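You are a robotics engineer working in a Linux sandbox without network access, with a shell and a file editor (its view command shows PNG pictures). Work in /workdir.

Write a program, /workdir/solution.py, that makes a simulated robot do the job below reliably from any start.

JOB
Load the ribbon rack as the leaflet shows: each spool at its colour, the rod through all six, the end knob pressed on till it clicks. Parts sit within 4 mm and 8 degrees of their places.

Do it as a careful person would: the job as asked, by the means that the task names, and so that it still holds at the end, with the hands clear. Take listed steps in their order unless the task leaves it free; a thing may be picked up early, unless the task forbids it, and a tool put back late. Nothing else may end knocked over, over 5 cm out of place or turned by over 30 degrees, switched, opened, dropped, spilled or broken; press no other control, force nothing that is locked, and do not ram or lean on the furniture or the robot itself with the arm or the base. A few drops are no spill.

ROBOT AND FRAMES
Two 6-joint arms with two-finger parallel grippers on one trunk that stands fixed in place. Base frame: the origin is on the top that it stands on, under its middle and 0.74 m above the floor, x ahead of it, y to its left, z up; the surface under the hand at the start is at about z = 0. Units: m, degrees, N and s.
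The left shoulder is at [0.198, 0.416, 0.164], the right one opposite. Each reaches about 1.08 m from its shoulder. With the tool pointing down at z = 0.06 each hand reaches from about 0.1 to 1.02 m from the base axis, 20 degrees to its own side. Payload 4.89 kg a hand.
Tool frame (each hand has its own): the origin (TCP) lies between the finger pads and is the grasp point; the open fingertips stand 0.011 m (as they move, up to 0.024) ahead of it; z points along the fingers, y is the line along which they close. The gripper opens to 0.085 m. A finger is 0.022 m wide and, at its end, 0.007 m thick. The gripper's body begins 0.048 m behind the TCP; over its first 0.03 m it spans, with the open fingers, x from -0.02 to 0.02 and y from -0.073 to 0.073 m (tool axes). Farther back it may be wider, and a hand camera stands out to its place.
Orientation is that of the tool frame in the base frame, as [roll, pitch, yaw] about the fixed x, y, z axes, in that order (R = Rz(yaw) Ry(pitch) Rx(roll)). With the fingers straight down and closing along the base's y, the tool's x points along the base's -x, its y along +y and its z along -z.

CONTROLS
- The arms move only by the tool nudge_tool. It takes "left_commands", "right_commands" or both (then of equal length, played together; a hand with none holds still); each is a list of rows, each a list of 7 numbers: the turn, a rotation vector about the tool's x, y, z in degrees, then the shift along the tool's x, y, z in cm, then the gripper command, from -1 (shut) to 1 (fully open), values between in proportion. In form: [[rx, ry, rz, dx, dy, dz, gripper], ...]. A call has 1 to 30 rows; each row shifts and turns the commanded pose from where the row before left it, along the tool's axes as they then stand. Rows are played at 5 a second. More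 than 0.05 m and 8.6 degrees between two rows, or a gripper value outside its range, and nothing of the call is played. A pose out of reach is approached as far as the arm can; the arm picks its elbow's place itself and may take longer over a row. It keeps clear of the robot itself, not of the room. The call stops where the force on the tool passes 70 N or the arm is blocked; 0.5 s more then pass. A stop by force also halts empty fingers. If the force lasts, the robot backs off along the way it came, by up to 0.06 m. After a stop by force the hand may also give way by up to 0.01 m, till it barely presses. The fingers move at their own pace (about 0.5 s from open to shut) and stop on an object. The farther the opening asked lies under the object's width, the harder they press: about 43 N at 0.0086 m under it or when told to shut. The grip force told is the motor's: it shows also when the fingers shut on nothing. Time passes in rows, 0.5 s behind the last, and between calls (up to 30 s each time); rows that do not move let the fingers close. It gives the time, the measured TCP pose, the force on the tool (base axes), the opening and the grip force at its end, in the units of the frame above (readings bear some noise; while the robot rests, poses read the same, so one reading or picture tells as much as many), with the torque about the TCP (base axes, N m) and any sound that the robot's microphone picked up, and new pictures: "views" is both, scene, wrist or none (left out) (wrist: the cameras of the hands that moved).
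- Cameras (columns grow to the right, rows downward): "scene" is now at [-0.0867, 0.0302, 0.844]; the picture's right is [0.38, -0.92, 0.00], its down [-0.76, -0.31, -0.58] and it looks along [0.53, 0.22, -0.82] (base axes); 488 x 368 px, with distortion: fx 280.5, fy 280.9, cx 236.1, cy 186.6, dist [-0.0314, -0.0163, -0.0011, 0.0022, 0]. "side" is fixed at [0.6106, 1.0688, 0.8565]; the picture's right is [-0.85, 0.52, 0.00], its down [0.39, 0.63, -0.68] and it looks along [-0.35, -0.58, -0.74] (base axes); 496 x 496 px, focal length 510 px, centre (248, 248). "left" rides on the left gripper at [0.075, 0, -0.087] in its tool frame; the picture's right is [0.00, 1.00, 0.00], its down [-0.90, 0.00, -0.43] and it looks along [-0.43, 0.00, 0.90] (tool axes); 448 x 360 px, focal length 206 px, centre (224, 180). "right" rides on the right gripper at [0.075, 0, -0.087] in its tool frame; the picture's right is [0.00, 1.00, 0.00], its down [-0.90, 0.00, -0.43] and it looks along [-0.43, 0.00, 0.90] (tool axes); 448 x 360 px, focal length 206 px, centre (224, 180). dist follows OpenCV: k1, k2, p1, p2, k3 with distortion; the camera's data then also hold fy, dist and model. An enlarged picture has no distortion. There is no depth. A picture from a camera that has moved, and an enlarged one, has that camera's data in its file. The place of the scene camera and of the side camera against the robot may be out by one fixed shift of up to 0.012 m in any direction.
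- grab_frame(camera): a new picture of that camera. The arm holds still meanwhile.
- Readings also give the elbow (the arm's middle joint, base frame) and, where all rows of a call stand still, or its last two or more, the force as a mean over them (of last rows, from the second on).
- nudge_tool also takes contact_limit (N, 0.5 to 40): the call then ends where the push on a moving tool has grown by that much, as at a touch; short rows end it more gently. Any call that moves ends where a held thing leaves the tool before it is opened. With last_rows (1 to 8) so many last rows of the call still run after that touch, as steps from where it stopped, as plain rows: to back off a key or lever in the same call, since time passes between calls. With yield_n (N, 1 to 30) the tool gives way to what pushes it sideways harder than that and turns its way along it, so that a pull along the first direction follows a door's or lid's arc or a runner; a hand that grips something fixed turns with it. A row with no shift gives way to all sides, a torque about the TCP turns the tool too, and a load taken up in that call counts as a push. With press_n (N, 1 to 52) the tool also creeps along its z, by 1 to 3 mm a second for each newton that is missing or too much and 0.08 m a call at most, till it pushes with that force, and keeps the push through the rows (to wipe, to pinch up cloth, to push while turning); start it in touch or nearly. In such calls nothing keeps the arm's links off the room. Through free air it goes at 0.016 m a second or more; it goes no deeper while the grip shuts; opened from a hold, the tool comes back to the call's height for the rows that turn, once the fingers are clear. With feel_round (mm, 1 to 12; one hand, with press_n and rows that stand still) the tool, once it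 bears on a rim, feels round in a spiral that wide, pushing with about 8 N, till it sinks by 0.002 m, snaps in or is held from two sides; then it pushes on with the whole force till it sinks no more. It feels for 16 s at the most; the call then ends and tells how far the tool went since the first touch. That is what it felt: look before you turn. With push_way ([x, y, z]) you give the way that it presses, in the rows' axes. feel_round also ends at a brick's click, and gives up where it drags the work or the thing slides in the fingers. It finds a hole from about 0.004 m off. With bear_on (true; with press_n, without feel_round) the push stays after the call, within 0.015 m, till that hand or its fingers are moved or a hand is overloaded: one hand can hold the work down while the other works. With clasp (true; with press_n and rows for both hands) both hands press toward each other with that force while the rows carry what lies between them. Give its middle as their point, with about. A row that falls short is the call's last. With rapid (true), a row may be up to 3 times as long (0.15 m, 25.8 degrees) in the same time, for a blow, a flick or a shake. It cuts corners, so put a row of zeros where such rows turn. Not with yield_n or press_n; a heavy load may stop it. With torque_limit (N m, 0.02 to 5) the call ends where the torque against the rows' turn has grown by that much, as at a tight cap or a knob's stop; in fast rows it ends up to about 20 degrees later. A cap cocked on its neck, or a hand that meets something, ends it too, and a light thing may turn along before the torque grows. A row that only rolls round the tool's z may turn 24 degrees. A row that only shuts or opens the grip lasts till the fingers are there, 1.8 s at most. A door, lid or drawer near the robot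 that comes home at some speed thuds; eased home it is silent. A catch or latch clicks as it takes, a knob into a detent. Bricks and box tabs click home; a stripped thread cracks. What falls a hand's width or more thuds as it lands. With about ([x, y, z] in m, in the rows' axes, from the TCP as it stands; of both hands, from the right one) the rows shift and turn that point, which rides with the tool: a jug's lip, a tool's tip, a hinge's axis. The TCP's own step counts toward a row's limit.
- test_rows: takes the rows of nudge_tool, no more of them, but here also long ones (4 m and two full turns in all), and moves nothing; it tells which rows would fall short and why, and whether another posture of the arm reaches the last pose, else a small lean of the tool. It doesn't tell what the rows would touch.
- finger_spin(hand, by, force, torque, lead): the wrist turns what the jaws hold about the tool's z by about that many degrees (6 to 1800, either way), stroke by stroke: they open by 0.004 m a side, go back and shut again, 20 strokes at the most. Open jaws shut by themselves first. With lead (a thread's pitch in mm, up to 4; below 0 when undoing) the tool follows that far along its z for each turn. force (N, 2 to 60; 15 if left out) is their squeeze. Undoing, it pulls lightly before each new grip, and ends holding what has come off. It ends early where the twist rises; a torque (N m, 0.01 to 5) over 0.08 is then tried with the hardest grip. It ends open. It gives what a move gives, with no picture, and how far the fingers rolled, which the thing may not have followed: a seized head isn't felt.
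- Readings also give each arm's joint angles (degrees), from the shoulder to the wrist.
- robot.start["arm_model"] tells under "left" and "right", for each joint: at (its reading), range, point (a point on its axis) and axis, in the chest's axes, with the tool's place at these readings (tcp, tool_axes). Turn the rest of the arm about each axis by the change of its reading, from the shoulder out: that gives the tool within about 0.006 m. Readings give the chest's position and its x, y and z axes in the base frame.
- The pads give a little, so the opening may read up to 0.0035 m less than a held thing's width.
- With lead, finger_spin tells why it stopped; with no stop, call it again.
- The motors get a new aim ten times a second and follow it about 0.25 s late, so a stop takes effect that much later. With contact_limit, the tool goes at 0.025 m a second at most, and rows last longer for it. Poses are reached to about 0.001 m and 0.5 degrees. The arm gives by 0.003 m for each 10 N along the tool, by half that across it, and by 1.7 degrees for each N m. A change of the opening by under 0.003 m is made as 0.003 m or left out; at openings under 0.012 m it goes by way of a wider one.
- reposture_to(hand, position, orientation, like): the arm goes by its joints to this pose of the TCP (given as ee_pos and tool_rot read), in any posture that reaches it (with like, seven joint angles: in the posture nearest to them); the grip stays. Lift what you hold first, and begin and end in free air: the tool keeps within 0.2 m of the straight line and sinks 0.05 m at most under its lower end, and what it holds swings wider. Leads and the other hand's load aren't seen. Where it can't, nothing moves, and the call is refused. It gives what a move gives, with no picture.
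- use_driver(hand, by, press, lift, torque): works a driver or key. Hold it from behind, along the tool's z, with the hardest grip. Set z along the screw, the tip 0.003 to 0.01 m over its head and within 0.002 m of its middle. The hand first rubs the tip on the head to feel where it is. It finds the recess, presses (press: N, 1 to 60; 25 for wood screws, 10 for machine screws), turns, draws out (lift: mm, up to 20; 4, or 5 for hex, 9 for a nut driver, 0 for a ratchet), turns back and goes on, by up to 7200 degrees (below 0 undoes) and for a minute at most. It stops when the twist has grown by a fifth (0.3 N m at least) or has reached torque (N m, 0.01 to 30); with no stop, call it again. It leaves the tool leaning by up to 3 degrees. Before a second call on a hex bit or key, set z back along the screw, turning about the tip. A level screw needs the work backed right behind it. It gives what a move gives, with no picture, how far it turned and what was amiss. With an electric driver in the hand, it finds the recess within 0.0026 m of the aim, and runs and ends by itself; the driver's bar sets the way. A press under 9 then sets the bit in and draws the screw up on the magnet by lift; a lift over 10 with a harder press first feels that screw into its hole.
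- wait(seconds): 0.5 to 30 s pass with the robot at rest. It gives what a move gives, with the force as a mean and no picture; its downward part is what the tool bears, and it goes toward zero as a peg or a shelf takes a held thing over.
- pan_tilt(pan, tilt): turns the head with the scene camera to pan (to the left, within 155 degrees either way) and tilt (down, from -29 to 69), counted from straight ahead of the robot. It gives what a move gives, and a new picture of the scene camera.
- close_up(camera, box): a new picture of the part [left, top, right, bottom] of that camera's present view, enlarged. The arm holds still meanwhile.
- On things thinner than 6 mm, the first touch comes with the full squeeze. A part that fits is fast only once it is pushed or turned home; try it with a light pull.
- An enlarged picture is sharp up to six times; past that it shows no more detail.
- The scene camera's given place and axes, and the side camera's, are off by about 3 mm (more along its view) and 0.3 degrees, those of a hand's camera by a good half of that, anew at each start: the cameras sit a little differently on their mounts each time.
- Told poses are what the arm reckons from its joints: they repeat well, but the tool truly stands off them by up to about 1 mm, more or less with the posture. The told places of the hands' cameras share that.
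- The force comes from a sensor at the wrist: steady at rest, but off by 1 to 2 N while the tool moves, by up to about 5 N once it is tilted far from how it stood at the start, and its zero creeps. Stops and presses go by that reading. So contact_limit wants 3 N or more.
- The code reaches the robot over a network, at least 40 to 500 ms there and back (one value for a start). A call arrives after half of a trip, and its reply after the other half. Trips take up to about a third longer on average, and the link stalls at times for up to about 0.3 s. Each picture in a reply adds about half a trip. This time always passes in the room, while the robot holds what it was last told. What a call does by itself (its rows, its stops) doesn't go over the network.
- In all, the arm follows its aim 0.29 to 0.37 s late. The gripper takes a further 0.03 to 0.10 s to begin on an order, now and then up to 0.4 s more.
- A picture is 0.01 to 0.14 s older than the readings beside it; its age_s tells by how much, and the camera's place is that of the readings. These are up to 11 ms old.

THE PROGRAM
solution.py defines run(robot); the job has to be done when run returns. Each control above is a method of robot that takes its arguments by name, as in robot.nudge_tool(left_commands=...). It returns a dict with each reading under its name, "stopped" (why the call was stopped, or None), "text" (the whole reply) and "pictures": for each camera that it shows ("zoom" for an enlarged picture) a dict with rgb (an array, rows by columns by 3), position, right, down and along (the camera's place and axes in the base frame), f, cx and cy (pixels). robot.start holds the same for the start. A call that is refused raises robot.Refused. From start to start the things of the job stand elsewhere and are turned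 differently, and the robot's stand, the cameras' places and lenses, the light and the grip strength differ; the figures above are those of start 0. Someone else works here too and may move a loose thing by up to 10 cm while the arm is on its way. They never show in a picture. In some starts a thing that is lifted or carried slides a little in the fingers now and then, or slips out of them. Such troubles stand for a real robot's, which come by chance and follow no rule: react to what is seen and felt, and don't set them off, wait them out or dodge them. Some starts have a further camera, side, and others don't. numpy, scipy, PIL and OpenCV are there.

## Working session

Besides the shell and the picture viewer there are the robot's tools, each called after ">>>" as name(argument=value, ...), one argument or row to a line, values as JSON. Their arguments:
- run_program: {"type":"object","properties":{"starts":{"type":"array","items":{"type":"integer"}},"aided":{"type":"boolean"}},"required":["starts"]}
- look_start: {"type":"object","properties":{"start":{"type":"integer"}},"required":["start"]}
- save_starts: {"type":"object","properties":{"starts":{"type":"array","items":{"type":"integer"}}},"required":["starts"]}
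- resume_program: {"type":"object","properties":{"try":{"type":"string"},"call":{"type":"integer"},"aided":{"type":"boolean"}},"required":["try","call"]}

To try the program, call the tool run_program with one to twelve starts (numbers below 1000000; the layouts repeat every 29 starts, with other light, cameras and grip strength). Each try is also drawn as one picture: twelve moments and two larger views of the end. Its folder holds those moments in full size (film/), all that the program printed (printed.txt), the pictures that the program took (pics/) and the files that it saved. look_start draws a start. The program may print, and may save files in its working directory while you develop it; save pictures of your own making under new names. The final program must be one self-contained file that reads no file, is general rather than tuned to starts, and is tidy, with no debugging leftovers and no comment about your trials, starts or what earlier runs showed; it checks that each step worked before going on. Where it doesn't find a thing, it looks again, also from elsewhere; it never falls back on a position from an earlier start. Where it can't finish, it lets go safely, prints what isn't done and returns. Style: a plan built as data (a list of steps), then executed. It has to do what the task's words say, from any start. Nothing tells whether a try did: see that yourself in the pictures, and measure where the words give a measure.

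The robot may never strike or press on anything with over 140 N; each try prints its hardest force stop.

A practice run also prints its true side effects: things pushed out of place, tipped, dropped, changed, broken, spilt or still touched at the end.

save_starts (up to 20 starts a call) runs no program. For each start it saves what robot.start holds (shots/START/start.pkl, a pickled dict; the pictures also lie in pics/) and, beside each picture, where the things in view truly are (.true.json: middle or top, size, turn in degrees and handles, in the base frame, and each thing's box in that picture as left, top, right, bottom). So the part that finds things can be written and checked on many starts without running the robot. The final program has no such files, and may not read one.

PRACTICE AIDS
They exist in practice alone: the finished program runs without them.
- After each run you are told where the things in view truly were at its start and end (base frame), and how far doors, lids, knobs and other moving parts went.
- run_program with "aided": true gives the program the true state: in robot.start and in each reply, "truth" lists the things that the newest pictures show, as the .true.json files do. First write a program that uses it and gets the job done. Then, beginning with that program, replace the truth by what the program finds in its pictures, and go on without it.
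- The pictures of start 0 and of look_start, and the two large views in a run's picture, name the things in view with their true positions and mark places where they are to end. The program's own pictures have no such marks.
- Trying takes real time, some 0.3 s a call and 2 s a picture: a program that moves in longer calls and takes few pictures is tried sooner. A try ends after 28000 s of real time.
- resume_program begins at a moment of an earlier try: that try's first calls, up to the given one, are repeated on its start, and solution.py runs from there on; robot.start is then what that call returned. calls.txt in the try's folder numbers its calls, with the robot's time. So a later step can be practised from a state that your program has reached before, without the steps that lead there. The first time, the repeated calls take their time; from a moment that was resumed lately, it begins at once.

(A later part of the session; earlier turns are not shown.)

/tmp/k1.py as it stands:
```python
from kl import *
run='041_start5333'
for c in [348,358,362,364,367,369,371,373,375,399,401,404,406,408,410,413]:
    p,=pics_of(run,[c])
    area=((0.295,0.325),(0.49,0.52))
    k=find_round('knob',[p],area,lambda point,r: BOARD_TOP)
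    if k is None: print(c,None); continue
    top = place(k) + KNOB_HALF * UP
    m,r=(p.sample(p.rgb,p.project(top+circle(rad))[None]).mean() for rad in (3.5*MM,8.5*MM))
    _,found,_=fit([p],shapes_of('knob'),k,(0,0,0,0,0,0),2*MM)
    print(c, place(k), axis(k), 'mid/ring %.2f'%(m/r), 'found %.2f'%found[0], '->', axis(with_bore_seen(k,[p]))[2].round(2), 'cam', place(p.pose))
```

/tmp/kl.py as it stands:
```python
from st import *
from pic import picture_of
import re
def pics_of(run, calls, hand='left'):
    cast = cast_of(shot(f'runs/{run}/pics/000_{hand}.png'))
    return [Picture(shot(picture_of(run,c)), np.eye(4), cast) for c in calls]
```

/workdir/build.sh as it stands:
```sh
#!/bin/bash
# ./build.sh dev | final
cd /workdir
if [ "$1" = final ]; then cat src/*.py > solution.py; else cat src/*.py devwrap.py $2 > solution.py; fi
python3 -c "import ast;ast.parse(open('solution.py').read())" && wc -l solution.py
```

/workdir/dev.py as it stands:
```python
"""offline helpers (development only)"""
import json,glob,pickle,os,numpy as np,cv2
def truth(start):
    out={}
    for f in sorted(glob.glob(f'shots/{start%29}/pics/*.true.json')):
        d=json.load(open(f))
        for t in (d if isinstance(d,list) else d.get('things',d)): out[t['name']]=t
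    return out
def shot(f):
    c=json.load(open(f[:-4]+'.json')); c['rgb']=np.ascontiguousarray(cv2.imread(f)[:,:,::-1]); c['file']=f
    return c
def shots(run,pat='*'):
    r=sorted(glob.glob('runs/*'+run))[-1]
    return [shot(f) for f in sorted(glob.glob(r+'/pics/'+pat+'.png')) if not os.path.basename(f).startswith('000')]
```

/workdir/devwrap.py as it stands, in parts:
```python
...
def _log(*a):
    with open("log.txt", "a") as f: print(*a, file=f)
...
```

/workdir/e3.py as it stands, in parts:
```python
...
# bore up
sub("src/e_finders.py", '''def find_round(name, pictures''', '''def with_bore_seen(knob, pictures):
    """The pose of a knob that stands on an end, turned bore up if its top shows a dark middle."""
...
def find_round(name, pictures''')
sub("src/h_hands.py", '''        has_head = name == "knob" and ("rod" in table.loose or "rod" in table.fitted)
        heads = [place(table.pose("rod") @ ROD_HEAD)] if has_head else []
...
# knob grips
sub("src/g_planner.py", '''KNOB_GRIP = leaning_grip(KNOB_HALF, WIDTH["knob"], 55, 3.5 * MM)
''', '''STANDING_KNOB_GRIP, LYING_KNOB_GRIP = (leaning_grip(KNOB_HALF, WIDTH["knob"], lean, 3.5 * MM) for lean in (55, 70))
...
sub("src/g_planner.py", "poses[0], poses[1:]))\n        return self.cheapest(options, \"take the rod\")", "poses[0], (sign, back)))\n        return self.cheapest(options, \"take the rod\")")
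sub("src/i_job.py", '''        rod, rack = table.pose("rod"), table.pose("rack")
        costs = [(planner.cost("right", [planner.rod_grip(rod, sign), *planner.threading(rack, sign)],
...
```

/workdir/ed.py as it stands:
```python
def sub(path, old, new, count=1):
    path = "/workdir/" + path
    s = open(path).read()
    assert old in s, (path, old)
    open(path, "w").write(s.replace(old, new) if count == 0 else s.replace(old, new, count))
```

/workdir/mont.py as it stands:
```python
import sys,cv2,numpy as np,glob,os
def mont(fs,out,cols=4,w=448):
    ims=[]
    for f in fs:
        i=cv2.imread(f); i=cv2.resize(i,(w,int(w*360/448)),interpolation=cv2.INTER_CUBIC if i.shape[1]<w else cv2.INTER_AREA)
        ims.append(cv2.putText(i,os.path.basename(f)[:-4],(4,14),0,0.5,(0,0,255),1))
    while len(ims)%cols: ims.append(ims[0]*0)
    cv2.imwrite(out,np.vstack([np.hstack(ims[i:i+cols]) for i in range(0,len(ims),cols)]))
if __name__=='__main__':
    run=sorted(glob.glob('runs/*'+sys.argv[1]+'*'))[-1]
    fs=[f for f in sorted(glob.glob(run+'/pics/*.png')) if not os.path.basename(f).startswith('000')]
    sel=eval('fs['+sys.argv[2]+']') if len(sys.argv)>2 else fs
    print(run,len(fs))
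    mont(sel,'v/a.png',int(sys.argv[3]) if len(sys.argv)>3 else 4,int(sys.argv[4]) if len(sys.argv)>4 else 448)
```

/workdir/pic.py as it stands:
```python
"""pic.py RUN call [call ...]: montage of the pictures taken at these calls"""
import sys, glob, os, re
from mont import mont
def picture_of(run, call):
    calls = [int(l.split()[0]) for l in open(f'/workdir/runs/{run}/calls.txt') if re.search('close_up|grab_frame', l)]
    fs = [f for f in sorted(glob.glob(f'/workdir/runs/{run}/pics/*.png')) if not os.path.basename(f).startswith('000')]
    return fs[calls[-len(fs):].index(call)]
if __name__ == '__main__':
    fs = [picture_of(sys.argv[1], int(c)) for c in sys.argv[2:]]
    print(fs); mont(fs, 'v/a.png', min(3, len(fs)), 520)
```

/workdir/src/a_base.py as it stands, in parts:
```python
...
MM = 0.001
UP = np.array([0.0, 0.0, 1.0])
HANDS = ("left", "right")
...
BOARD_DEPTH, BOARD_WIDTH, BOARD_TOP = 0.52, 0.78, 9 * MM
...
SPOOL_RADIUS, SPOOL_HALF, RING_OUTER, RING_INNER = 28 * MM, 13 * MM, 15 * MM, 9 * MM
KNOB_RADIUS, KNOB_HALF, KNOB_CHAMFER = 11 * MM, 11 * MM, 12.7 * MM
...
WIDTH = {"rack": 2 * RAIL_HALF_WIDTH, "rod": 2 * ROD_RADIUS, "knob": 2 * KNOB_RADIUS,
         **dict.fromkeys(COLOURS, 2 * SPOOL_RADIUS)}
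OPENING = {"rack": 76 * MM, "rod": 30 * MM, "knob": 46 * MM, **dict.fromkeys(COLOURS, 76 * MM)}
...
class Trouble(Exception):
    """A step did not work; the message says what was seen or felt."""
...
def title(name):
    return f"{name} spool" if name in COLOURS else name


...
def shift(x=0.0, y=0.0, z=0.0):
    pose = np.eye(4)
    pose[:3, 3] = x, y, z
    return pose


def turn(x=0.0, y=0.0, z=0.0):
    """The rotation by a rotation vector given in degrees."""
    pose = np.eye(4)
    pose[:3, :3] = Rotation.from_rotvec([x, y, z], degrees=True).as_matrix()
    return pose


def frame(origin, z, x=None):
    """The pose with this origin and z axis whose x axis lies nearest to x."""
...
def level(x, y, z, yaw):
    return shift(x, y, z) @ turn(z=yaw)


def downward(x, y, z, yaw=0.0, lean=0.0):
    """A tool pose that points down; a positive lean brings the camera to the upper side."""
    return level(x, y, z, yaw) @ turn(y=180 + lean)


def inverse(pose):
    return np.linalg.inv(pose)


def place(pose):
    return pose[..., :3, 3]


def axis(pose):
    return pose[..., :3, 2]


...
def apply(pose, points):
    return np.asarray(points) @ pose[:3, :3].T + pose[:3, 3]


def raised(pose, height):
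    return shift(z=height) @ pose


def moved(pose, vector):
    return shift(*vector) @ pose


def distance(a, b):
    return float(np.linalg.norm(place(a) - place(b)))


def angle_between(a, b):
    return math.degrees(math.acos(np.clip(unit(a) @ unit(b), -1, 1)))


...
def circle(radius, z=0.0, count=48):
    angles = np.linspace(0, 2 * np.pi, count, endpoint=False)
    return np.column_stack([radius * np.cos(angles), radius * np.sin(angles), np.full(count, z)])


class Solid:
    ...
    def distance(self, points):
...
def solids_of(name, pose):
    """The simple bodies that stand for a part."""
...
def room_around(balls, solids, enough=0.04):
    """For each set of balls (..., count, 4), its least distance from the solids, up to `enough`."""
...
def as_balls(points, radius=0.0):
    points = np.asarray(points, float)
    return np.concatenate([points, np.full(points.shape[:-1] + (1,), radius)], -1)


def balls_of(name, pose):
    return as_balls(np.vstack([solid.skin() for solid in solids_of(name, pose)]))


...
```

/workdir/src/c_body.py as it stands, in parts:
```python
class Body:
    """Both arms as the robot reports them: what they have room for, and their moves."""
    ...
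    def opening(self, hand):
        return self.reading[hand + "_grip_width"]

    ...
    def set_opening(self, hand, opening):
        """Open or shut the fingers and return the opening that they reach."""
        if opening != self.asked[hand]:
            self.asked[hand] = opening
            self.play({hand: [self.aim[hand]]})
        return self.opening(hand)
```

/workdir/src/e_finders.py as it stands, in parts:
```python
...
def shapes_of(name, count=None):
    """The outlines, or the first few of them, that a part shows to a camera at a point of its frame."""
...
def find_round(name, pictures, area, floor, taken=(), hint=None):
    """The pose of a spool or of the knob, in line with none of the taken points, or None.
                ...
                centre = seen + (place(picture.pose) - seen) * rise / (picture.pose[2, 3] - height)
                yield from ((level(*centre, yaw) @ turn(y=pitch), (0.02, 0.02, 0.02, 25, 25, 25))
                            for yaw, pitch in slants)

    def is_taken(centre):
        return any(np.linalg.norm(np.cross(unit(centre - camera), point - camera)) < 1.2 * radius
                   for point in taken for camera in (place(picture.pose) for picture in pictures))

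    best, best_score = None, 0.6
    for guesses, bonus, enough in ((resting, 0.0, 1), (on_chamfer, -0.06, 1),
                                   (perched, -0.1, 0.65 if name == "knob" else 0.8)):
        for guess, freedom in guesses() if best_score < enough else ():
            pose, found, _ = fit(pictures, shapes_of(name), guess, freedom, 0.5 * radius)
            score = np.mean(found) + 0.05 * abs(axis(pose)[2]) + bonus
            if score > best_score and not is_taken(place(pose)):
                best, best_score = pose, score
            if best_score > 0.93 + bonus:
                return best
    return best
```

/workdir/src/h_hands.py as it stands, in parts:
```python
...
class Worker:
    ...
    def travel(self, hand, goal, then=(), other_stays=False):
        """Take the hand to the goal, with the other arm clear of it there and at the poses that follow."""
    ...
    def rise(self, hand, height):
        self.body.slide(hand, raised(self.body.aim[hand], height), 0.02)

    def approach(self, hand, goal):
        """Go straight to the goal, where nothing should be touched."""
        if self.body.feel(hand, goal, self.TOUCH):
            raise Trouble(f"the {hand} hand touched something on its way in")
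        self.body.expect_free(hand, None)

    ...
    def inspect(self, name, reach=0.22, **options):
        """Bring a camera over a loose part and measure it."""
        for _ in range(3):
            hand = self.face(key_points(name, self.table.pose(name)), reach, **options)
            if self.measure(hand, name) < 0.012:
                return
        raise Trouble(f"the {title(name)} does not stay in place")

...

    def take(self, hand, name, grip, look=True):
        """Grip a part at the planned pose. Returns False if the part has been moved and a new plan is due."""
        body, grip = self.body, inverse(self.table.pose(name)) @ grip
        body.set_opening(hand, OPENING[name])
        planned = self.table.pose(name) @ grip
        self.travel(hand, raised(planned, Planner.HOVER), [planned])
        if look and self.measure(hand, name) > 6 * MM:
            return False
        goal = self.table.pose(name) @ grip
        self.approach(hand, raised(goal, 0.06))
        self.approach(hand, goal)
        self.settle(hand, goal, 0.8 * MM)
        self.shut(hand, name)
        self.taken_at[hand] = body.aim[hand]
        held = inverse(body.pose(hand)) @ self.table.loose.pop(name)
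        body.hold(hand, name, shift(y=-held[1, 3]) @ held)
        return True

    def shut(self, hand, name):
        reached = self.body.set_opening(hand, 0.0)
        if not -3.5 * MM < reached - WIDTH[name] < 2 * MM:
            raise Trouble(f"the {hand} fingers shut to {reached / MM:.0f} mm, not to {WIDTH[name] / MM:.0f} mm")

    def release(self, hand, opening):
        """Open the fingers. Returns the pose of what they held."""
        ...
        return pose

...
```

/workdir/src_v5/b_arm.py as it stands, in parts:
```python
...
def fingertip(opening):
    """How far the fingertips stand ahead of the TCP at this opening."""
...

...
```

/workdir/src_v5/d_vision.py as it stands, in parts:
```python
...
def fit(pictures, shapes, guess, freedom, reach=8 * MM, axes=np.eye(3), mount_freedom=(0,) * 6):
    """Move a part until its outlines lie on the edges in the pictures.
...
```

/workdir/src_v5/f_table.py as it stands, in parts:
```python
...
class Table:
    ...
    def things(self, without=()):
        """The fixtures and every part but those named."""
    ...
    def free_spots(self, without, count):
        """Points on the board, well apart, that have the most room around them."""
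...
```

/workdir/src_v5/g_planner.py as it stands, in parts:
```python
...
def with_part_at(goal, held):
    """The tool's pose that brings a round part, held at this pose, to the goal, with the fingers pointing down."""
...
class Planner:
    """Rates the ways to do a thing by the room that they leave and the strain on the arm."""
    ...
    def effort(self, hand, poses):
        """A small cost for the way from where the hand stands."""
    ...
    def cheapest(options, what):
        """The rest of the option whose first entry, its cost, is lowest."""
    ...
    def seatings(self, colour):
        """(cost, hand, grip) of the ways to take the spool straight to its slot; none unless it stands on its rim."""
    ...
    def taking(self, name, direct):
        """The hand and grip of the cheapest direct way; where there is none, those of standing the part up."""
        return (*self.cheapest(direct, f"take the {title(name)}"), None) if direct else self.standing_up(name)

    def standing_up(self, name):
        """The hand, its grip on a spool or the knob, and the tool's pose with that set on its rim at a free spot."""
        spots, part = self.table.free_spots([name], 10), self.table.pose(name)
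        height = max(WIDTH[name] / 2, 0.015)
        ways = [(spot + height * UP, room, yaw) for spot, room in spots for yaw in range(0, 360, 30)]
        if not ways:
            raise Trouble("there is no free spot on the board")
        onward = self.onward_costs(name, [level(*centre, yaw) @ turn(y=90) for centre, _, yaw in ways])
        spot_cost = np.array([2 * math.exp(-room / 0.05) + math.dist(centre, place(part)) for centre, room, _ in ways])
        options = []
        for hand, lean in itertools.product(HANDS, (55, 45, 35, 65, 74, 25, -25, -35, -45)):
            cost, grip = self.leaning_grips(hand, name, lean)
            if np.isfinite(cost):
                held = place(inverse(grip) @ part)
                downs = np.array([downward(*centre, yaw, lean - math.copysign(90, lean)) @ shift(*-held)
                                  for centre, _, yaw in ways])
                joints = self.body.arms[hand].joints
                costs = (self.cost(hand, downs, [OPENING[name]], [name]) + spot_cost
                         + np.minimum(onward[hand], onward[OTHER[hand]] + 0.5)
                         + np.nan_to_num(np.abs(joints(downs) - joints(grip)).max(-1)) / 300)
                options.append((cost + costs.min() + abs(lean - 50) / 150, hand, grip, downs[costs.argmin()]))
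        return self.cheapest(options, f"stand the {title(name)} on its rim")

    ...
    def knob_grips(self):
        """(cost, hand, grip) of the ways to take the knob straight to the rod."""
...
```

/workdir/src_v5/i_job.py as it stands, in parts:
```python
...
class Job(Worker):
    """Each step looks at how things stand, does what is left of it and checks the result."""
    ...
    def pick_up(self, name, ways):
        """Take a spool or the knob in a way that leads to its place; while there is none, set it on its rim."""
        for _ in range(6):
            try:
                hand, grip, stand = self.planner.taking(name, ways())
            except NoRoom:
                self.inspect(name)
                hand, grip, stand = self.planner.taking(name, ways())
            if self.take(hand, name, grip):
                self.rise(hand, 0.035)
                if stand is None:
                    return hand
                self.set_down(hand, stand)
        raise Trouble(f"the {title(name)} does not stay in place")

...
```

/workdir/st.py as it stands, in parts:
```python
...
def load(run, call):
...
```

```bash
cd /workdir && python3 - <<'E'
from ed import sub
sub('src/e_finders.py', """    best, best_score = None, 0.6
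    for guesses, bonus, enough in ((resting, 0.0, 1), (on_chamfer, -0.06, 1),
                                   (perched, -0.1, 0.65 if name == "knob" else 0.8)):
        for guess, freedom in guesses() if best_score < enough else ():
""", """    best, best_score = None, 0.6
    enough, sure = (0.65, 0.99) if name == "knob" else (0.8, 0.93)
    for guesses, bonus, unless in ((resting, 0.0, sure), (on_chamfer, -0.06, sure), (perched, -0.1, enough)):
        for guess, freedom in guesses() if best_score < unless else ():
""")
sub('src/e_finders.py', "if best_score > 0.93 + bonus:", "if best_score > sure + bonus:")
E
PYTHONPATH=.:/tmp:$PYTHONPATH python3 /tmp/k1.py
cat > /tmp/k2.py <<'E'
from kl import *
import st, sys, time
old={}
exec(compile("".join(open(f).read() for f in sorted(glob.glob('/workdir/src_v5/*.py'))),'old','exec'),old)
cases=[]
for log in sorted(glob.glob('runs/0[1-3]*/log.txt')):
    run=log.split('/')[1]; L=open(log).read().splitlines()
    for a,b in zip(L,L[1:]):
        m=re.match(r"\s+#(\d+) t=None close_up \{'camera': '(\w+)'",a); k=re.match(r"\s+locate knob: \[([^\]]*)\] z\[([^\]]*)\]",b)
        if m and k: cases.append((run,int(m.group(1)),m.group(2),np.array(eval(k.group(1)))/1000,np.array(eval(k.group(2)))))
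odd=[c for c in cases if c[4][2]>-0.99]; plain=[c for c in cases if c[4][2]<=-0.99][::3]
print(len(cases),len(odd),len(plain))
part=int(sys.argv[1]); same=0;t0=time.time()
for run,call,hand,pos,ax in (odd+plain)[part::2]:
    try: p,=pics_of(run,[call],hand)
    except Exception as e: continue
    area=tuple((v-0.012,v+0.012) for v in pos[:2]); fl=lambda point,r: BOARD_TOP if pos[2]>0.015 else 0
    a=old['find_round']('knob',[p],area,fl); b=find_round('knob',[p],area,fl)
    if a is not None and b is not None and distance(a,b)<0.0008 and angle_between(axis(a),axis(b))<6: same+=1; continue
    def d(k):
        if k is None: return 'None'
        return f"{np.round(place(k)*1000,1)} {axis(k).round(2)} f{fit([p],shapes_of('knob'),k,(0,)*6,2*MM)[1][0]:.2f}"
    print(run,call,'old',d(a),'new',d(b))
print('same',same,time.time()-t0)
E
(for k in 0 1; do PYTHONPATH=.:/tmp:$PYTHONPATH python3 /tmp/k2.py $k > /tmp/k2_$k.txt 2>&1 & done; wait); cat /tmp/k2_?.txt | sort | cut -c1-200
```

```text
348 [0.2886 0.5107 0.0217] [0.7063 0.0342 0.7071] mid/ring 0.90 found 0.99 -> 0.71 cam [0.2405 0.5345 0.4398]
358 [0.2888 0.5102 0.0217] [0.7066 0.0273 0.7071] mid/ring 0.94 found 0.99 -> 0.71 cam [0.242  0.5358 0.439 ]
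362 [0.2916 0.5104 0.0217] [-0.7066  0.0273  0.7071] mid/ring 1.13 found 1.00 -> 0.71 cam [0.2469 0.5105 0.2361]
364 [0.2914 0.5107 0.0217] [-0.7065  0.0281  0.7071] mid/ring 1.11 found 1.00 -> 0.71 cam [0.2472 0.5098 0.2353]
367 [0.2908 0.5104 0.0217] [-0.7065  0.029   0.7071] mid/ring 0.77 found 0.99 -> 0.71 cam [0.1885 0.5319 0.1903]
369 [0.2907 0.5075 0.0217] [0.6383 0.3043 0.7071] mid/ring 0.88 found 0.91 -> 0.71 cam [0.2896 0.5511 0.2315]
371 [0.2912 0.5094 0.0217] [-0.7065  0.0302  0.7071] mid/ring 1.08 found 1.00 -> 0.71 cam [0.2563 0.4807 0.2349]
373 [0.2911 0.5093 0.0217] [-0.7065  0.0291  0.7071] mid/ring 1.08 found 0.98 -> 0.71 cam [0.2603 0.482  0.2361]
375 [0.2913 0.5092 0.0217] [-0.7064  0.0315  0.7071] mid/ring 1.09 found 1.00 -> 0.71 cam [0.256  0.483  0.2356]
399 [0.2911 0.5106 0.0217] [-0.7066  0.0263  0.7071] mid/ring 1.13 found 1.00 -> 0.71 cam [0.2463 0.5091 0.2361]
401 [0.2912 0.5105 0.0217] [-0.7066  0.0279  0.7071] mid/ring 1.12 found 1.00 -> 0.71 cam [0.2467 0.5103 0.2353]
404 [0.2912 0.5107 0.0217] [-0.7064  0.0323  0.7071] mid/ring 0.77 found 0.98 -> 0.71 cam [0.1894 0.5353 0.1899]
406 [0.2903 0.5076 0.0217] [0.6787 0.1985 0.7071] mid/ring 0.90 found 0.90 -> 0.71 cam [0.2897 0.5506 0.2323]
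408 [0.2913 0.5093 0.0217] [-0.7065  0.029   0.7071] mid/ring 1.07 found 1.00 -> 0.71 cam [0.2555 0.4803 0.2353]
410 [0.2912 0.5109 0.0217] [-0.7065  0.03    0.7071] mid/ring 0.79 found 0.99 -> 0.71 cam [0.192  0.5465 0.1905]
413 [0.2957 0.5101 0.0217] [-0.7062  0.0351  0.7071] mid/ring 1.00 found 1.00 -> 0.71 cam [0.3776 0.5771 0.19  ]
026_start117 349 old [238.1 -84.1  20. ] [ 0. -0. -1.] f0.94 new [238.6 -84.   20. ] [ 1.   -0.05  0.  ] f1.00
027_start121 372 old [402.2 598.7  20. ] [ 0. -0. -1.] f0.80 new [401.  600.8  20. ] [ 0.5  -0.87  0.  ] f1.00
196 35 54
196 35 54
same 36 3.109797716140747
same 37 3.202779769897461
```

```bash
cd /workdir && python3 - <<'E'
from pic import picture_of
from mont import mont
mont([picture_of('026_start117',349),picture_of('027_start121',372),picture_of('041_start5333',369)],'v/a.png',3,420)
E
grep -A12 "#349 " runs/026_start117/log.txt | grep -i "locate\|TROUBLE"; grep -A12 "#372 " runs/027_start121/log.txt | grep -i "locate\|TROUBLE"
```

```text
    locate knob: [239.4, -82.8, 20.0] z[0.0, -0.0, -1.0] yaw 0.0 ERR [0.4, -0.8, 0.0] true yaw -94.0 tilt 90
    locate knob: [400.2, 599.7, 20.0] z[0.499, -0.867, 0.0] yaw -60.1 ERR [0.2, -0.3, 0.0] true yaw 30.0 tilt 90
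```

View /workdir/v/a.png

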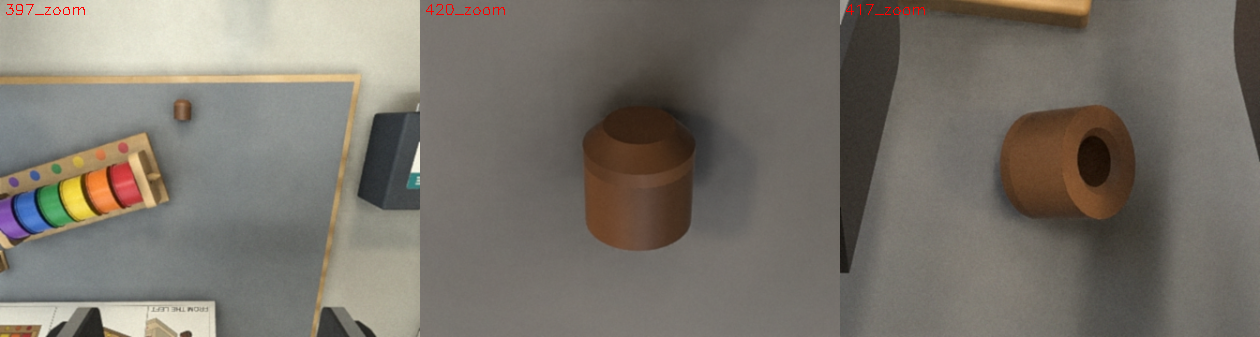

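```bash
cd /workdir && cat > /tmp/d1.py <<'E'
from st import *
import sys,time
name=sys.argv[1]; call=int(sys.argv[2]); N=int(sys.argv[3])
job=load('039_start429',call); t,p=job.table,job.planner
rack=t.pose('rack'); rng=np.random.default_rng(0); R,H=(KNOB_RADIUS,KNOB_HALF) if name=='knob' else (SPOOL_RADIUS,SPOOL_HALF)
res=collections.defaultdict(collections.Counter); t0=time.time(); n=0
while n<N:
    x,y=rng.uniform(-0.2,0.0 if name=='knob' else 0.2),rng.uniform(-0.13,0.12); kind=rng.choice(['side','side','down','up'] if name=='knob' else ['side','down','down'])
    pose=rack@{'side':level(x,y,R,rng.uniform(0,360))@turn(y=90),'down':shift(x,y,H)@turn(x=180),'up':shift(x,y,H)}[kind]
    gap=room_around(balls_of(name,pose)[None],t.things([name]),0.1)[0]
    if not 0<gap<0.03: continue
    n+=1; t.loose[name]=pose
    try:
        h,g,stand=p.taking(name,p.knob_grips() if name=='knob' else p.seatings(name)); out='direct' if stand is None else 'stand'
    except Trouble as e: out='NONE'; print(kind,np.round([x*1000,y*1000,gap*1000]),axis(inverse(rack)@pose).round(2)) if len(sys.argv)>4 else 0
    res[(kind,int(gap//0.01))][out]+=1
for k in sorted(res): print(k,dict(res[k]))
print(time.time()-t0)
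E
(PYTHONPATH=.:$PYTHONPATH python3 /tmp/d1.py knob 271 120 > /tmp/d_0.txt 2>&1 & PYTHONPATH=.:$PYTHONPATH python3 /tmp/d1.py green 138 100 > /tmp/d_1.txt 2>&1; wait); cat /tmp/d_?.txt
```

```text
(np.str_('down'), 0) {'direct': 3, 'NONE': 2}
(np.str_('down'), 1) {'direct': 8, 'NONE': 6}
(np.str_('down'), 2) {'direct': 5}
(np.str_('side'), 0) {'NONE': 10, 'stand': 4, 'direct': 2}
(np.str_('side'), 1) {'direct': 10, 'NONE': 12, 'stand': 2}
(np.str_('side'), 2) {'NONE': 6, 'direct': 18, 'stand': 1}
(np.str_('up'), 0) {'stand': 6, 'NONE': 4}
(np.str_('up'), 1) {'stand': 4, 'NONE': 4}
(np.str_('up'), 2) {'NONE': 8, 'stand': 5}
31.76605486869812
(np.str_('down'), 0) {'stand': 28, 'NONE': 3}
(np.str_('down'), 1) {'stand': 15}
(np.str_('down'), 2) {'stand': 15}
(np.str_('side'), 0) {'stand': 13, 'NONE': 2, 'direct': 4}
(np.str_('side'), 1) {'stand': 8, 'direct': 4}
(np.str_('side'), 2) {'direct': 7, 'stand': 1}
53.68956422805786
```

```bash
cd /workdir && cat > /tmp/d2.py <<'E'
from st import *
import sys,time
name=sys.argv[1]; call=int(sys.argv[2]); N=int(sys.argv[3])
job=load('039_start429',call); t,p=job.table,job.planner
def any_grips(hand,name,opening):
    part=t.pose(name)
    closings=[part[:3,:3]@c for c in circle(1,0,24)]+[s*axis(part) for s in (1,-1) if name=='knob']
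    bases=[frame(place(part),-UP+c*c[2],np.cross(c,-UP)) for c in closings if abs(c[2])<0.15]
    ways=list(itertools.product(bases,(0,-15,15,-30,30,-45,45),(0,-6*MM,6*MM)))
    grips=np.array([b@turn(y=lean)@shift(aside,0,5*MM-fingertip(WIDTH[name])) for b,lean,aside in ways])
    cost=p.cost(hand,grips,[WIDTH[name],opening],[name])
    return cost.min()
rack=t.pose('rack'); rng=np.random.default_rng(0); R,H=(KNOB_RADIUS,KNOB_HALF) if name=='knob' else (SPOOL_RADIUS,SPOOL_HALF)
res=collections.defaultdict(collections.Counter); t0=time.time(); n=0
while n<N:
    x,y=rng.uniform(-0.2,0.0 if name=='knob' else 0.2),rng.uniform(-0.13,0.12); kind=str(rng.choice(['side','side','down','up'] if name=='knob' else ['side','down','down']))
    pose=rack@{'side':level(x,y,R,rng.uniform(0,360))@turn(y=90),'down':shift(x,y,H)@turn(x=180),'up':shift(x,y,H)}[kind]
    gap=room_around(balls_of(name,pose)[None],t.things([name]),0.1)[0]
    if not 0<gap<0.03: continue
    n+=1; t.loose[name]=pose
    try:
        h,g,stand=p.taking(name,p.knob_grips() if name=='knob' else p.seatings(name)); out='ok'
    except Trouble as e:
        out='NONE'
        for o in (OPENING[name],WIDTH[name]+0.012,WIDTH[name]+0.008):
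            if min(any_grips(h,name,o) for h in HANDS)<np.inf: out=f'free{o*1000:.0f}'; break
        else: print(kind,np.round([x*1000,y*1000,gap*1000]),axis(inverse(rack)@pose).round(2))
    res[(kind,int(gap//0.01))][out]+=1
for k in sorted(res): print(k,dict(res[k]))
print(time.time()-t0)
E
(PYTHONPATH=.:$PYTHONPATH python3 /tmp/d2.py knob 271 160 > /tmp/d_0.txt 2>&1 & PYTHONPATH=.:$PYTHONPATH python3 /tmp/d2.py green 138 100 > /tmp/d_1.txt 2>&1; wait); cat /tmp/d_?.txt
```

```text
side [-82. -78.  13.] [-0.77 -0.64  0.  ]
side [-95.  56.   1.] [ 0.42 -0.91  0.  ]
side [-36. -68.   3.] [ 0.64 -0.77  0.  ]
('down', 0) {'ok': 4, 'free46': 5}
('down', 1) {'ok': 9, 'free46': 6}
('down', 2) {'ok': 10}
('side', 0) {'free46': 9, 'ok': 7, 'free30': 2, 'NONE': 2}
('side', 1) {'ok': 17, 'free46': 10, 'free34': 1, 'NONE': 1}
('side', 2) {'free46': 6, 'ok': 28, 'free34': 1}
('up', 0) {'ok': 6, 'free46': 8}
('up', 1) {'ok': 5, 'free46': 8}
('up', 2) {'free46': 9, 'ok': 6}
44.063231468200684
side [-38. -80.   5.] [0.84 0.54 0.  ]
side [-144.   38.    4.] [0.5  0.87 0.  ]
('down', 0) {'ok': 28, 'free76': 3}
('down', 1) {'ok': 15}
('down', 2) {'ok': 15}
('side', 0) {'ok': 17, 'NONE': 2}
('side', 1) {'ok': 12}
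('side', 2) {'ok': 8}
51.38032555580139
```

```bash
cd /workdir && python3 - <<'E'
from ed import sub
sub('src/g_planner.py', '''        """The hand and grip of the cheapest direct way; where there is none, those of standing the part up."""
        return (*self.cheapest(direct, f"take the {title(name)}"), None) if direct else self.standing_up(name)
''', '''        """The hand and grip of the cheapest direct way, else the way to stand the part up; None if neither has room."""
        with contextlib.suppress(NoRoom):
            return (*self.cheapest(direct, f"take the {title(name)}"), None) if direct else self.standing_up(name)
        return None

    def freeing(self, name):
        """The hand, any grip on a hemmed-in spool or knob, and the tool's pose with that set down at a free spot."""
        part, spots = self.table.pose(name), self.table.free_spots([name], 10)
        widths = [*circle(1, 0, 24) @ part[:3, :3].T, *(sign * axis(part) for sign in (1, -1) if name == "knob")]
        ways = list(itertools.product([w for w in widths if abs(w[2]) < 0.15], range(-45, 46, 15), (0, -6 * MM, 6 * MM)))
        grips = np.array([frame(place(part), width * width[2] - UP, np.cross(UP, width)) @ turn(y=lean)
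                          @ shift(aside, 0, 5 * MM - fingertip(WIDTH[name])) for width, lean, aside in ways])
        foot, options = np.append(place(part)[:2], balls_of(name, part)[:, 2].min()), []
        for hand in HANDS:
            costs = self.cost(hand, grips, [WIDTH[name], OPENING[name]], [name]) + self.effort(hand, grips)
            costs += [abs(lean) / 100 + 50 * abs(aside) for _, lean, aside in ways]
            grip = grips[costs.argmin()]
            for (spot, room), yaw in itertools.product(spots, (0, -45, 45, -90, 90)):
                down = level(*spot, yaw) @ moved(grip, -foot)
                cost = self.cost(hand, down, [OPENING[name]], [name])[0] + self.spot_cost(spot, room, part)
                options.append((costs.min() + cost + abs(yaw) / 200, hand, grip, down))
        return self.cheapest(options, f"take the {title(name)}")

    @staticmethod
    def spot_cost(spot, room, part):
        return 2 * math.exp(-room / 0.05) + math.dist(spot, place(part))
''')
sub('src/g_planner.py', '''        spot_cost = np.array([2 * math.exp(-room / 0.05) + math.dist(centre, place(part)) for centre, room, _ in ways])
''', '''        spot_cost = np.array([self.spot_cost(centre, room, part) for centre, room, _ in ways])
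''')
sub('src/i_job.py', '''        """Take a spool or the knob in a way that leads to its place; while there is none, set it on its rim."""
        for _ in range(6):
            try:
                hand, grip, stand = self.planner.taking(name, ways())
            except NoRoom:
                self.inspect(name)
                hand, grip, stand = self.planner.taking(name, ways())
            if self.take(hand, name, grip):
''', '''        """Take a spool or the knob in a way that leads to its place; while there is none, set it down better."""
        for _ in range(7):
            way = self.planner.taking(name, ways())
            if way is None:
                self.inspect(name)
                way = self.planner.taking(name, ways())
            hand, grip, stand = way or self.planner.freeing(name)
            if self.take(hand, name, grip, look=way is not None):
''')
E
sed -e 's/h,g,stand=p.taking(name,p.knob_grips() if name==.knob. else p.seatings(name)); out=.direct. if stand is None else .stand./w=p.taking(name,p.knob_grips() if name=="knob" else p.seatings(name)); out="ok"\n        if w is None:\n            t1=time.time(); h,g,d=p.freeing(name); dt=time.time()-t1; t.loose[name]=d@inverse(g)@pose; out="free"+("" if p.taking(name,p.knob_grips() if name=="knob" else p.seatings(name)) else "STUCK")+f"{dt:.0f}s"/' /tmp/d1.py > /tmp/d3.py
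(PYTHONPATH=.:$PYTHONPATH python3 /tmp/d3.py knob 271 120 v > /tmp/d_0.txt 2>&1 & PYTHONPATH=.:$PYTHONPATH python3 /tmp/d3.py green 138 100 v > /tmp/d_1.txt 2>&1; wait); cat /tmp/d_?.txt; PYTHONPATH=.:$PYTHONPATH python3 /tmp/t3.py
```

```text
side [-11. -89.  24.] [ 0.6 -0.8  0. ]
side [-105.  -76.   10.] [-0.62  0.79  0.  ]
side [-107.  -74.    9.] [0.74 0.67 0.  ]
side [-82. -78.  13.] [-0.77 -0.64  0.  ]
side [-95.  56.   1.] [ 0.42 -0.91  0.  ]
side [-36. -68.   3.] [ 0.64 -0.77  0.  ]
(np.str_('down'), 0) {'ok': 3, 'free0s': 2}
(np.str_('down'), 1) {'ok': 8, 'free0s': 6}
(np.str_('down'), 2) {'ok': 5}
(np.str_('side'), 0) {'free0s': 7, 'ok': 6, 'NONE': 3}
(np.str_('side'), 1) {'ok': 12, 'free0s': 10, 'NONE': 2}
(np.str_('side'), 2) {'free0s': 5, 'ok': 19, 'NONE': 1}
(np.str_('up'), 0) {'ok': 6, 'free0s': 4}
(np.str_('up'), 1) {'ok': 4, 'free0s': 4}
(np.str_('up'), 2) {'free0s': 8, 'ok': 5}
55.71942162513733
side [-38. -80.   5.] [0.84 0.54 0.  ]
side [-144.   38.    4.] [0.5  0.87 0.  ]
(np.str_('down'), 0) {'ok': 28, 'free0s': 3}
(np.str_('down'), 1) {'ok': 15}
(np.str_('down'), 2) {'ok': 15}
(np.str_('side'), 0) {'ok': 17, 'NONE': 2}
(np.str_('side'), 1) {'ok': 12}
(np.str_('side'), 2) {'ok': 8}
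56.989728689193726
90 ok; most rows [(358, 90, 0.153), (213, 88, 0.153), (2, 86, 0.153), (23, 86, 0.153)] least gap [(0, 84, 0.153), (1, 70, 0.153), (2, 86, 0.153), (3, 80, 0.153)]
```

```bash
cd /workdir && python3 - <<'E'
from ed import sub
s=open('src/g_planner.py').read()
a=s.index("    def freeing(self, name):"); b=s.index("    @staticmethod\n    def spot_cost")
s=s[:a]+'''    def freeing(self, name):
        """The hand, any grip on a hemmed-in spool or knob, and the tool's pose with that set down at a free spot.

        The fingers close across the part's axis; on the knob also along it or, at worst, askew.
        """
        part, spots = self.table.pose(name), self.table.free_spots([name], 10)
        ways = list(itertools.product(range(0, 360, 10), range(-45, 46, 15), (0, -6 * MM, 6 * MM)))
        grips = np.array([downward(*place(part), yaw, lean) @ shift(aside, 0, 5 * MM - fingertip(WIDTH[name]))
                          for yaw, lean, aside in ways])
        askew = np.arcsin(np.abs(grips[:, :3, 1] @ axis(part)).clip(0, 1))
        askew = np.minimum(askew, np.pi / 2 - askew) if name == "knob" else np.where(askew < 0.2, askew, np.inf)
        flaws = 8 * askew + [abs(lean) / 100 + 50 * abs(aside) for _, lean, aside in ways]
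        foot, options = np.append(place(part)[:2], balls_of(name, part)[:, 2].min()), []
        for hand in HANDS:
            costs = self.cost(hand, grips, [WIDTH[name], OPENING[name]], [name]) + self.effort(hand, grips) + flaws
            grip = grips[costs.argmin()]
            for (spot, room), yaw in itertools.product(spots, (0, -45, 45, -90, 90)):
                down = level(*spot, yaw) @ moved(grip, -foot)
                cost = self.cost(hand, down, [OPENING[name]], [name])[0] + self.spot_cost(spot, room, part)
                options.append((costs.min() + cost + abs(yaw) / 200, hand, grip, down))
        return self.cheapest(options, f"take the {title(name)}")

'''+s[b:]
open('src/g_planner.py','w').write(s)
sub('src/i_job.py', '''            hand, grip, stand = way or self.planner.freeing(name)
            if self.take(hand, name, grip, look=way is not None):
                self.rise(hand, 0.035)
''', '''            hand, grip, stand = way or self.planner.freeing(name)
            if self.take(hand, name, grip, look=way is not None, askew=way is None):
                self.rise(hand, 0.035)
''')
sub('src/h_hands.py', "def take(self, hand, name, grip, look=True):", "def take(self, hand, name, grip, look=True, askew=False):")
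sub('src/h_hands.py', "        self.shut(hand, name)\n        self.taken_at", "        self.shut(hand, name, askew)\n        self.taken_at")
sub('src/h_hands.py', '''    def shut(self, hand, name):
        reached = self.body.set_opening(hand, 0.0)
        if not -3.5 * MM < reached - WIDTH[name] < 2 * MM:
''', '''    def shut(self, hand, name, askew=False):
        reached = self.body.set_opening(hand, 0.0)
        if not -3.5 * MM < reached - WIDTH[name] < (0.01 if askew else 2 * MM):
''')
E
(PYTHONPATH=.:$PYTHONPATH python3 /tmp/d3.py knob 271 120 v > /tmp/d_0.txt 2>&1 & PYTHONPATH=.:$PYTHONPATH python3 /tmp/d3.py green 138 100 v > /tmp/d_1.txt 2>&1; wait); cat /tmp/d_?.txt; cat resume.sh; ls runs/039_start429/*.pkl | tr '\n' ' '; cat x_knob.py
```

```text
(np.str_('down'), 0) {'ok': 3, 'free0s': 2}
(np.str_('down'), 1) {'ok': 8, 'free0s': 6}
(np.str_('down'), 2) {'ok': 5}
(np.str_('side'), 0) {'free0s': 10, 'ok': 6}
(np.str_('side'), 1) {'ok': 12, 'free0s': 12}
(np.str_('side'), 2) {'free0s': 6, 'ok': 19}
(np.str_('up'), 0) {'ok': 6, 'free0s': 3, 'free1s': 1}
(np.str_('up'), 1) {'ok': 4, 'free1s': 1, 'free0s': 3}
(np.str_('up'), 2) {'free0s': 8, 'ok': 5}
63.49761414527893
side [-144.   38.    4.] [0.5  0.87 0.  ]
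(np.str_('down'), 0) {'ok': 28, 'free0s': 3}
(np.str_('down'), 1) {'ok': 15}
(np.str_('down'), 2) {'ok': 15}
(np.str_('side'), 0) {'ok': 17, 'free0s': 1, 'NONE': 1}
(np.str_('side'), 1) {'ok': 12}
(np.str_('side'), 2) {'ok': 8}
56.601160764694214
#!/bin/bash
# ./resume.sh RUN CALL [extra.py]: dev build that restores the state saved at that call
cd /workdir; ./build.sh dev $3
python3 -c "
import zlib,base64
print('_RESUME = %r' % base64.b64encode(zlib.compress(open('runs/$1/state_%03d.pkl' % $2,'rb').read())).decode())" >> solution.py
runs/039_start429/state_000.pkl runs/039_start429/state_006.pkl runs/039_start429/state_010.pkl runs/039_start429/state_020.pkl runs/039_start429/state_033.pkl runs/039_start429/state_040.pkl runs/039_start429/state_072.pkl runs/039_start429/state_103.pkl runs/039_start429/state_138.pkl runs/039_start429/state_170.pkl runs/039_start429/state_200.pkl runs/039_start429/state_231.pkl runs/039_start429/state_233.pkl runs/039_start429/state_258.pkl runs/039_start429/state_271.pkl runs/039_start429/state_303.pkl runs/039_start429/state_306.pkl def _press(job):
    b = job.body; rack = job.table.pose("rack"); d = rack[:3, 0]
    _, held = job.held["left"]
    def note():
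        k = place(inverse(rack) @ b.pose("left") @ held) * 1000
        r = place(inverse(rack) @ b.pose("right")) * 1000
        _log("     knob", np.round(k, 1), "right", np.round(r, 1), "FL", np.round(b.force("left") @ rack[:3, :3], 1), "FR", np.round(b.force("right") @ rack[:3, :3], 1), {k: v for k, v in b.reading.items() if "sound" in k})
    b.slide("left", shift(*0.004 * d) @ b.aim["left"]); note()
    for i in range(22):
        st = b.play({"left": [shift(*0.0015 * d) @ b.aim["left"]]}); note()
        if "click" in b.reading["text"].lower() or st:
            _log(b.reading["text"]); break
    job.eyes.wide("left"); job.eyes.wide("right")
PLAN.insert(-1, ("press", _wrap_step("press", _press)))
```

```bash
cd /workdir && cat > x_near.py <<'E'

_back_rod = Job.back_rod; _left = [6]; _rng = np.random.default_rng(SEED)
def _drop_near(self):
    if not _left[0]: return _back_rod(self)
    _left[0] -= 1
    body, table = self.body, self.table; rack = table.pose("rack"); held = body.held["left"][1]
    while True:
        x, y = _rng.uniform(-0.17, -0.03), _rng.uniform(-0.1, 0.09)
        knob = rack @ level(x, y, _rng.uniform(0.02, 0.05), _rng.uniform(0, 360)) @ turn(y=90 + _rng.uniform(-30, 45))
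        gap = room_around(as_balls([apply(rack, [x, y, 0.008])], 0.011)[None], solids_of("rack", rack), 0.1)[0]
        tool = with_part_at(knob, held)
        if 0.002 < gap < 0.022 and np.isfinite(self.planner.cost("left", tool, [0.034], ["knob"], body.load["left"], least=0.004)[0]): break
    self.travel("left", raised(tool, 0.085), [tool]); self.approach("left", tool)
    _log("DROP at", np.round(place(inverse(rack) @ knob) * 1000), np.round(axis(inverse(rack) @ knob), 2), "gap", round(gap * 1000))
    self.release("left", 0.034); table.loose.pop("knob", None)
    raise Trouble("test drop")
Job.back_rod = _drop_near
ATTEMPTS = 14
_freeing = Planner.freeing
def _logged_freeing(self, name):
    r = _freeing(self, name); p = self.table.pose(name)
    _log("FREEING", r[0], "rel", np.round(place(inverse(self.table.pose("rack")) @ p) * 1000), np.round(axis(inverse(self.table.pose("rack")) @ p), 2), "along", round(abs(r[1][:3, 1] @ axis(p)), 2), "lean", round(angle_between(axis(r[1]), -UP)))
    return r
Planner.freeing = _logged_freeing
E
sed 's/SEED/1/' x_near.py > /tmp/xn.py; ./resume.sh 039_start429 271 /tmp/xn.py; awk 'length>120' src/*.py; cat lg.sh
```

```text
2187 solution.py
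#!/bin/bash
# ./lg.sh RUNPREFIX [pattern]
cd /workdir; for d in runs/$1*; do echo "--- $d"; grep -E "${2:-TROUBLE|heard|STOP [^t]}" $d/log.txt | cut -c1-${3:-200}; tail -n 4 $d/printed.txt | cut -c1-250; done
```

>>> resume_program(
  try="039_start429",
  call=271,
)

```text
start 429: the program ran to its end; ended at 1083 s after 301 calls; force stops 0; side effects: none; picture: runs/045_start429/film.png
truly, at the start (base frame, m): ribbon rack middle [0.331, 0.36, 0.04], turned -92.0 degrees; red ribbon spool middle [0.212, 0.058, 0.022], turned 167.0 degrees; orange ribbon spool middle [0.354, 0.534, 0.022], turned -92.0 degrees; yellow ribbon spool middle [0.238, 0.197, 0.022], turned -106.0 degrees; green ribbon spool middle [0.252, 0.647, 0.022], turned -65.0 degrees; blue ribbon spool middle [0.377, 0.659, 0.022], turned -92.0 degrees; purple ribbon spool middle [0.266, 0.544, 0.022], turned 134.0 degrees; spool rod middle [0.436, 0.134, 0.03], turned 178.0 degrees; rod end knob middle [0.418, 0.443, 0.02], turned -144.0 degrees; storage label middle [0.267, 0.825, 0.075], turned -90.0 degrees; label feeder middle [0.293, 0.825, 0.038], turned -90.0 degrees; washing soda box middle [0.317, 0.965, 0.018], turned 3.0 degrees; liner box middle [0.317, 1.05, 0.02], turned -2.0 degrees; rod rest middle [0.435, 0.137, 0.02], turned -92.0 degrees; polishing cloth middle [0.285, -0.185, 0.019], its own corners [[0.326, -0.287, 0.002], [0.292, -0.167, 0.001], [0.291, -0.086, 0.001], [0.172, -0.256, 0.001]], 35% lying open; carton leaflet middle [0.516, 1.14, 0.133], turned -90.0 degrees
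truly, at the end (base frame, m): ribbon rack middle [0.331, 0.363, 0.04], turned -92.0 degrees; red ribbon spool middle [0.34, 0.444, 0.051], turned 178.0 degrees; orange ribbon spool middle [0.339, 0.412, 0.051], turned -2.0 degrees; yellow ribbon spool middle [0.338, 0.379, 0.051], turned -2.0 degrees; green ribbon spool middle [0.337, 0.348, 0.051], turned 178.0 degrees; blue ribbon spool middle [0.335, 0.315, 0.051], turned 178.0 degrees; purple ribbon spool middle [0.334, 0.283, 0.051], turned -2.0 degrees; spool rod middle [0.337, 0.359, 0.053], turned 178.0 degrees; rod end knob middle [0.341, 0.481, 0.053], turned 178.0 degrees; ribbon rack leaflet middle [0.615, 0.331, 0.142], turned -92.0 degrees; grey work board middle [0.457, 0.336, 0.005], turned -92.0 degrees; polishing cloth middle [0.285, -0.185, 0.019], its own corners [[0.326, -0.287, 0.002], [0.292, -0.167, 0.001], [0.291, -0.086, 0.001], [0.172, -0.256, 0.001]], 35% lying open; rod rest middle [0.436, 0.137, 0.02], turned -92.0 degrees
Could not press the knob on at the red end: test drop.
Could not press the knob on at the red end: test drop.
Could not press the knob on at the red end: test drop.
Could not press the knob on at the red end: test drop.
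Could not press the knob on at the red end: test drop.
Could not press the knob on at the red end: test drop.
The rack is loaded and the knob has clicked.
```

```bash
cd /workdir && ./lg.sh 045 "TROUBLE|DROP|FREEING|locate knob|STOP [^t]|leant" 150 | head -70
```

```text
--- runs/045_start429
    locate knob: [418.0, 443.2, 20.0] z[0.0, -0.0, -1.0] yaw 0.0 
    locate knob: [418.6, 443.4, 20.0] z[0.0, -0.0, -1.0] yaw 0.0 
DROP at [-98. -78.  39.] [ 0.16 -0.95 -0.28] gap 16
!! TROUBLE test drop
    locate knob: [273.0, 469.6, 20.0] z[0.994, -0.112, 0.0] yaw -6.4 
    locate knob: [275.3, 470.0, 21.7] z[-0.676, 0.207, 0.707] yaw 163.0 
    locate knob: [275.3, 470.1, 21.7] z[-0.677, 0.205, 0.707] yaw 163.1 
    locate knob: [275.1, 470.1, 21.7] z[-0.678, 0.202, 0.707] yaw 163.4 
    locate knob: [438.7, 566.1, 20.0] z[-0.507, 0.862, 0.0] yaw 120.5 
DROP at [-80.  62.  38.] [-0.05  0.84 -0.54] gap 10
!! TROUBLE test drop
    locate knob: [392.9, 424.2, 20.0] z[0.998, -0.067, 0.0] yaw -3.9 
    locate knob: [393.2, 424.1, 20.0] z[0.998, -0.058, 0.0] yaw -3.3 
    locate knob: [393.7, 424.2, 20.0] z[0.998, -0.06, 0.0] yaw -3.4 
    locate knob: [399.5, 606.9, 20.0] z[0.866, -0.5, 0.0] yaw -30.0 
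DROP at [-67. -64.  32.] [ 0.1   0.83 -0.55] gap 2
!! TROUBLE test drop
    locate knob: [264.1, 425.6, 20.0] z[0.991, -0.135, 0.0] yaw -7.7 
    locate knob: [264.1, 426.1, 20.0] z[0.981, -0.192, 0.0] yaw -11.1 
!! TROUBLE no hand has room to stand the knob on its rim
    locate knob: [264.1, 425.9, 20.0] z[0.982, -0.191, 0.0] yaw -11.0 
!! TROUBLE no hand has room to stand the knob on its rim
FREEING left rel [-61. -75.  11.] [0.16 0.99 0.  ] along 0.02 lean 15
    locate knob: [400.1, 607.1, 20.0] z[0.984, -0.177, 0.0] yaw -10.2 
DROP at [-105.   68.   29.] [ 0.84  0.11 -0.53] gap 16
!! TROUBLE test drop
    locate knob: [425.1, 471.7, 20.0] z[1.0, -0.031, 0.0] yaw -1.8 
    locate knob: [426.4, 472.8, 20.0] z[-0.019, -1.0, 0.0] yaw -91.1 
    locate knob: [426.0, 472.8, 20.0] z[-0.02, -1.0, 0.0] yaw -91.1 
    locate knob: [426.5, 472.5, 20.0] z[-0.023, -1.0, 0.0] yaw -91.3 
DROP at [-119.   68.   26.] [-0.81 -0.33 -0.47] gap 16
!! TROUBLE test drop
    locate knob: [411.1, 472.2, 20.0] z[0.0, -0.0, -1.0] yaw 0.0 
    locate knob: [410.9, 472.2, 20.0] z[-0.375, 0.927, 0.0] yaw 112.0 
    locate knob: [410.8, 472.5, 20.0] z[-0.376, 0.927, 0.0] yaw 112.1 
    locate knob: [410.9, 472.3, 20.0] z[-0.368, 0.93, 0.0] yaw 111.6 
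DROP at [-39.  71.  41.] [-0.41 -0.82 -0.41] gap 19
!! TROUBLE test drop
    locate knob: [432.1, 352.5, 20.0] z[0.0, -0.0, -1.0] yaw 0.0 
    locate knob: [432.8, 352.8, 20.0] z[-0.404, -0.915, 0.0] yaw -113.8 
    locate knob: [433.0, 353.1, 20.0] z[-0.402, -0.916, 0.0] yaw -113.7 
    locate knob: [433.0, 352.5, 20.0] z[-0.406, -0.914, 0.0] yaw -114.0 
Could not press the knob on at the red end: test drop.
Could not press the knob on at the red end: test drop.
Could not press the knob on at the red end: test drop.
The rack is loaded and the knob has clicked.
```

```bash
cd /workdir && sed 's/SEED/None/' x_near.py > /tmp/xn.py && cat >> /tmp/xn.py <<'E'
_route = Body.route
def _logged_route(self, hand, goal, solids, others=None):
    t0 = _time.process_time(); legs = _route(self, hand, goal, solids, others); dt = _time.process_time() - t0
    if legs is None or dt > 2 or len(legs) > 3:
        ends = self.room(hand, [self.aim[hand], goal], solids, self.opening(hand), self.load[hand], others, -20)
        low = None if legs is None else round(1000 * self.room(hand, np.concatenate(legs), solids, self.opening(hand), self.load[hand], others, -20).min())
        _log("ROUTE", hand, None if legs is None else len(legs), f"{dt:.1f}s ends", np.round(ends * 1000), "least", low)
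    return legs
Body.route = _logged_route
E
./build.sh dev /tmp/xn.py
```

```text
2196 solution.py
```

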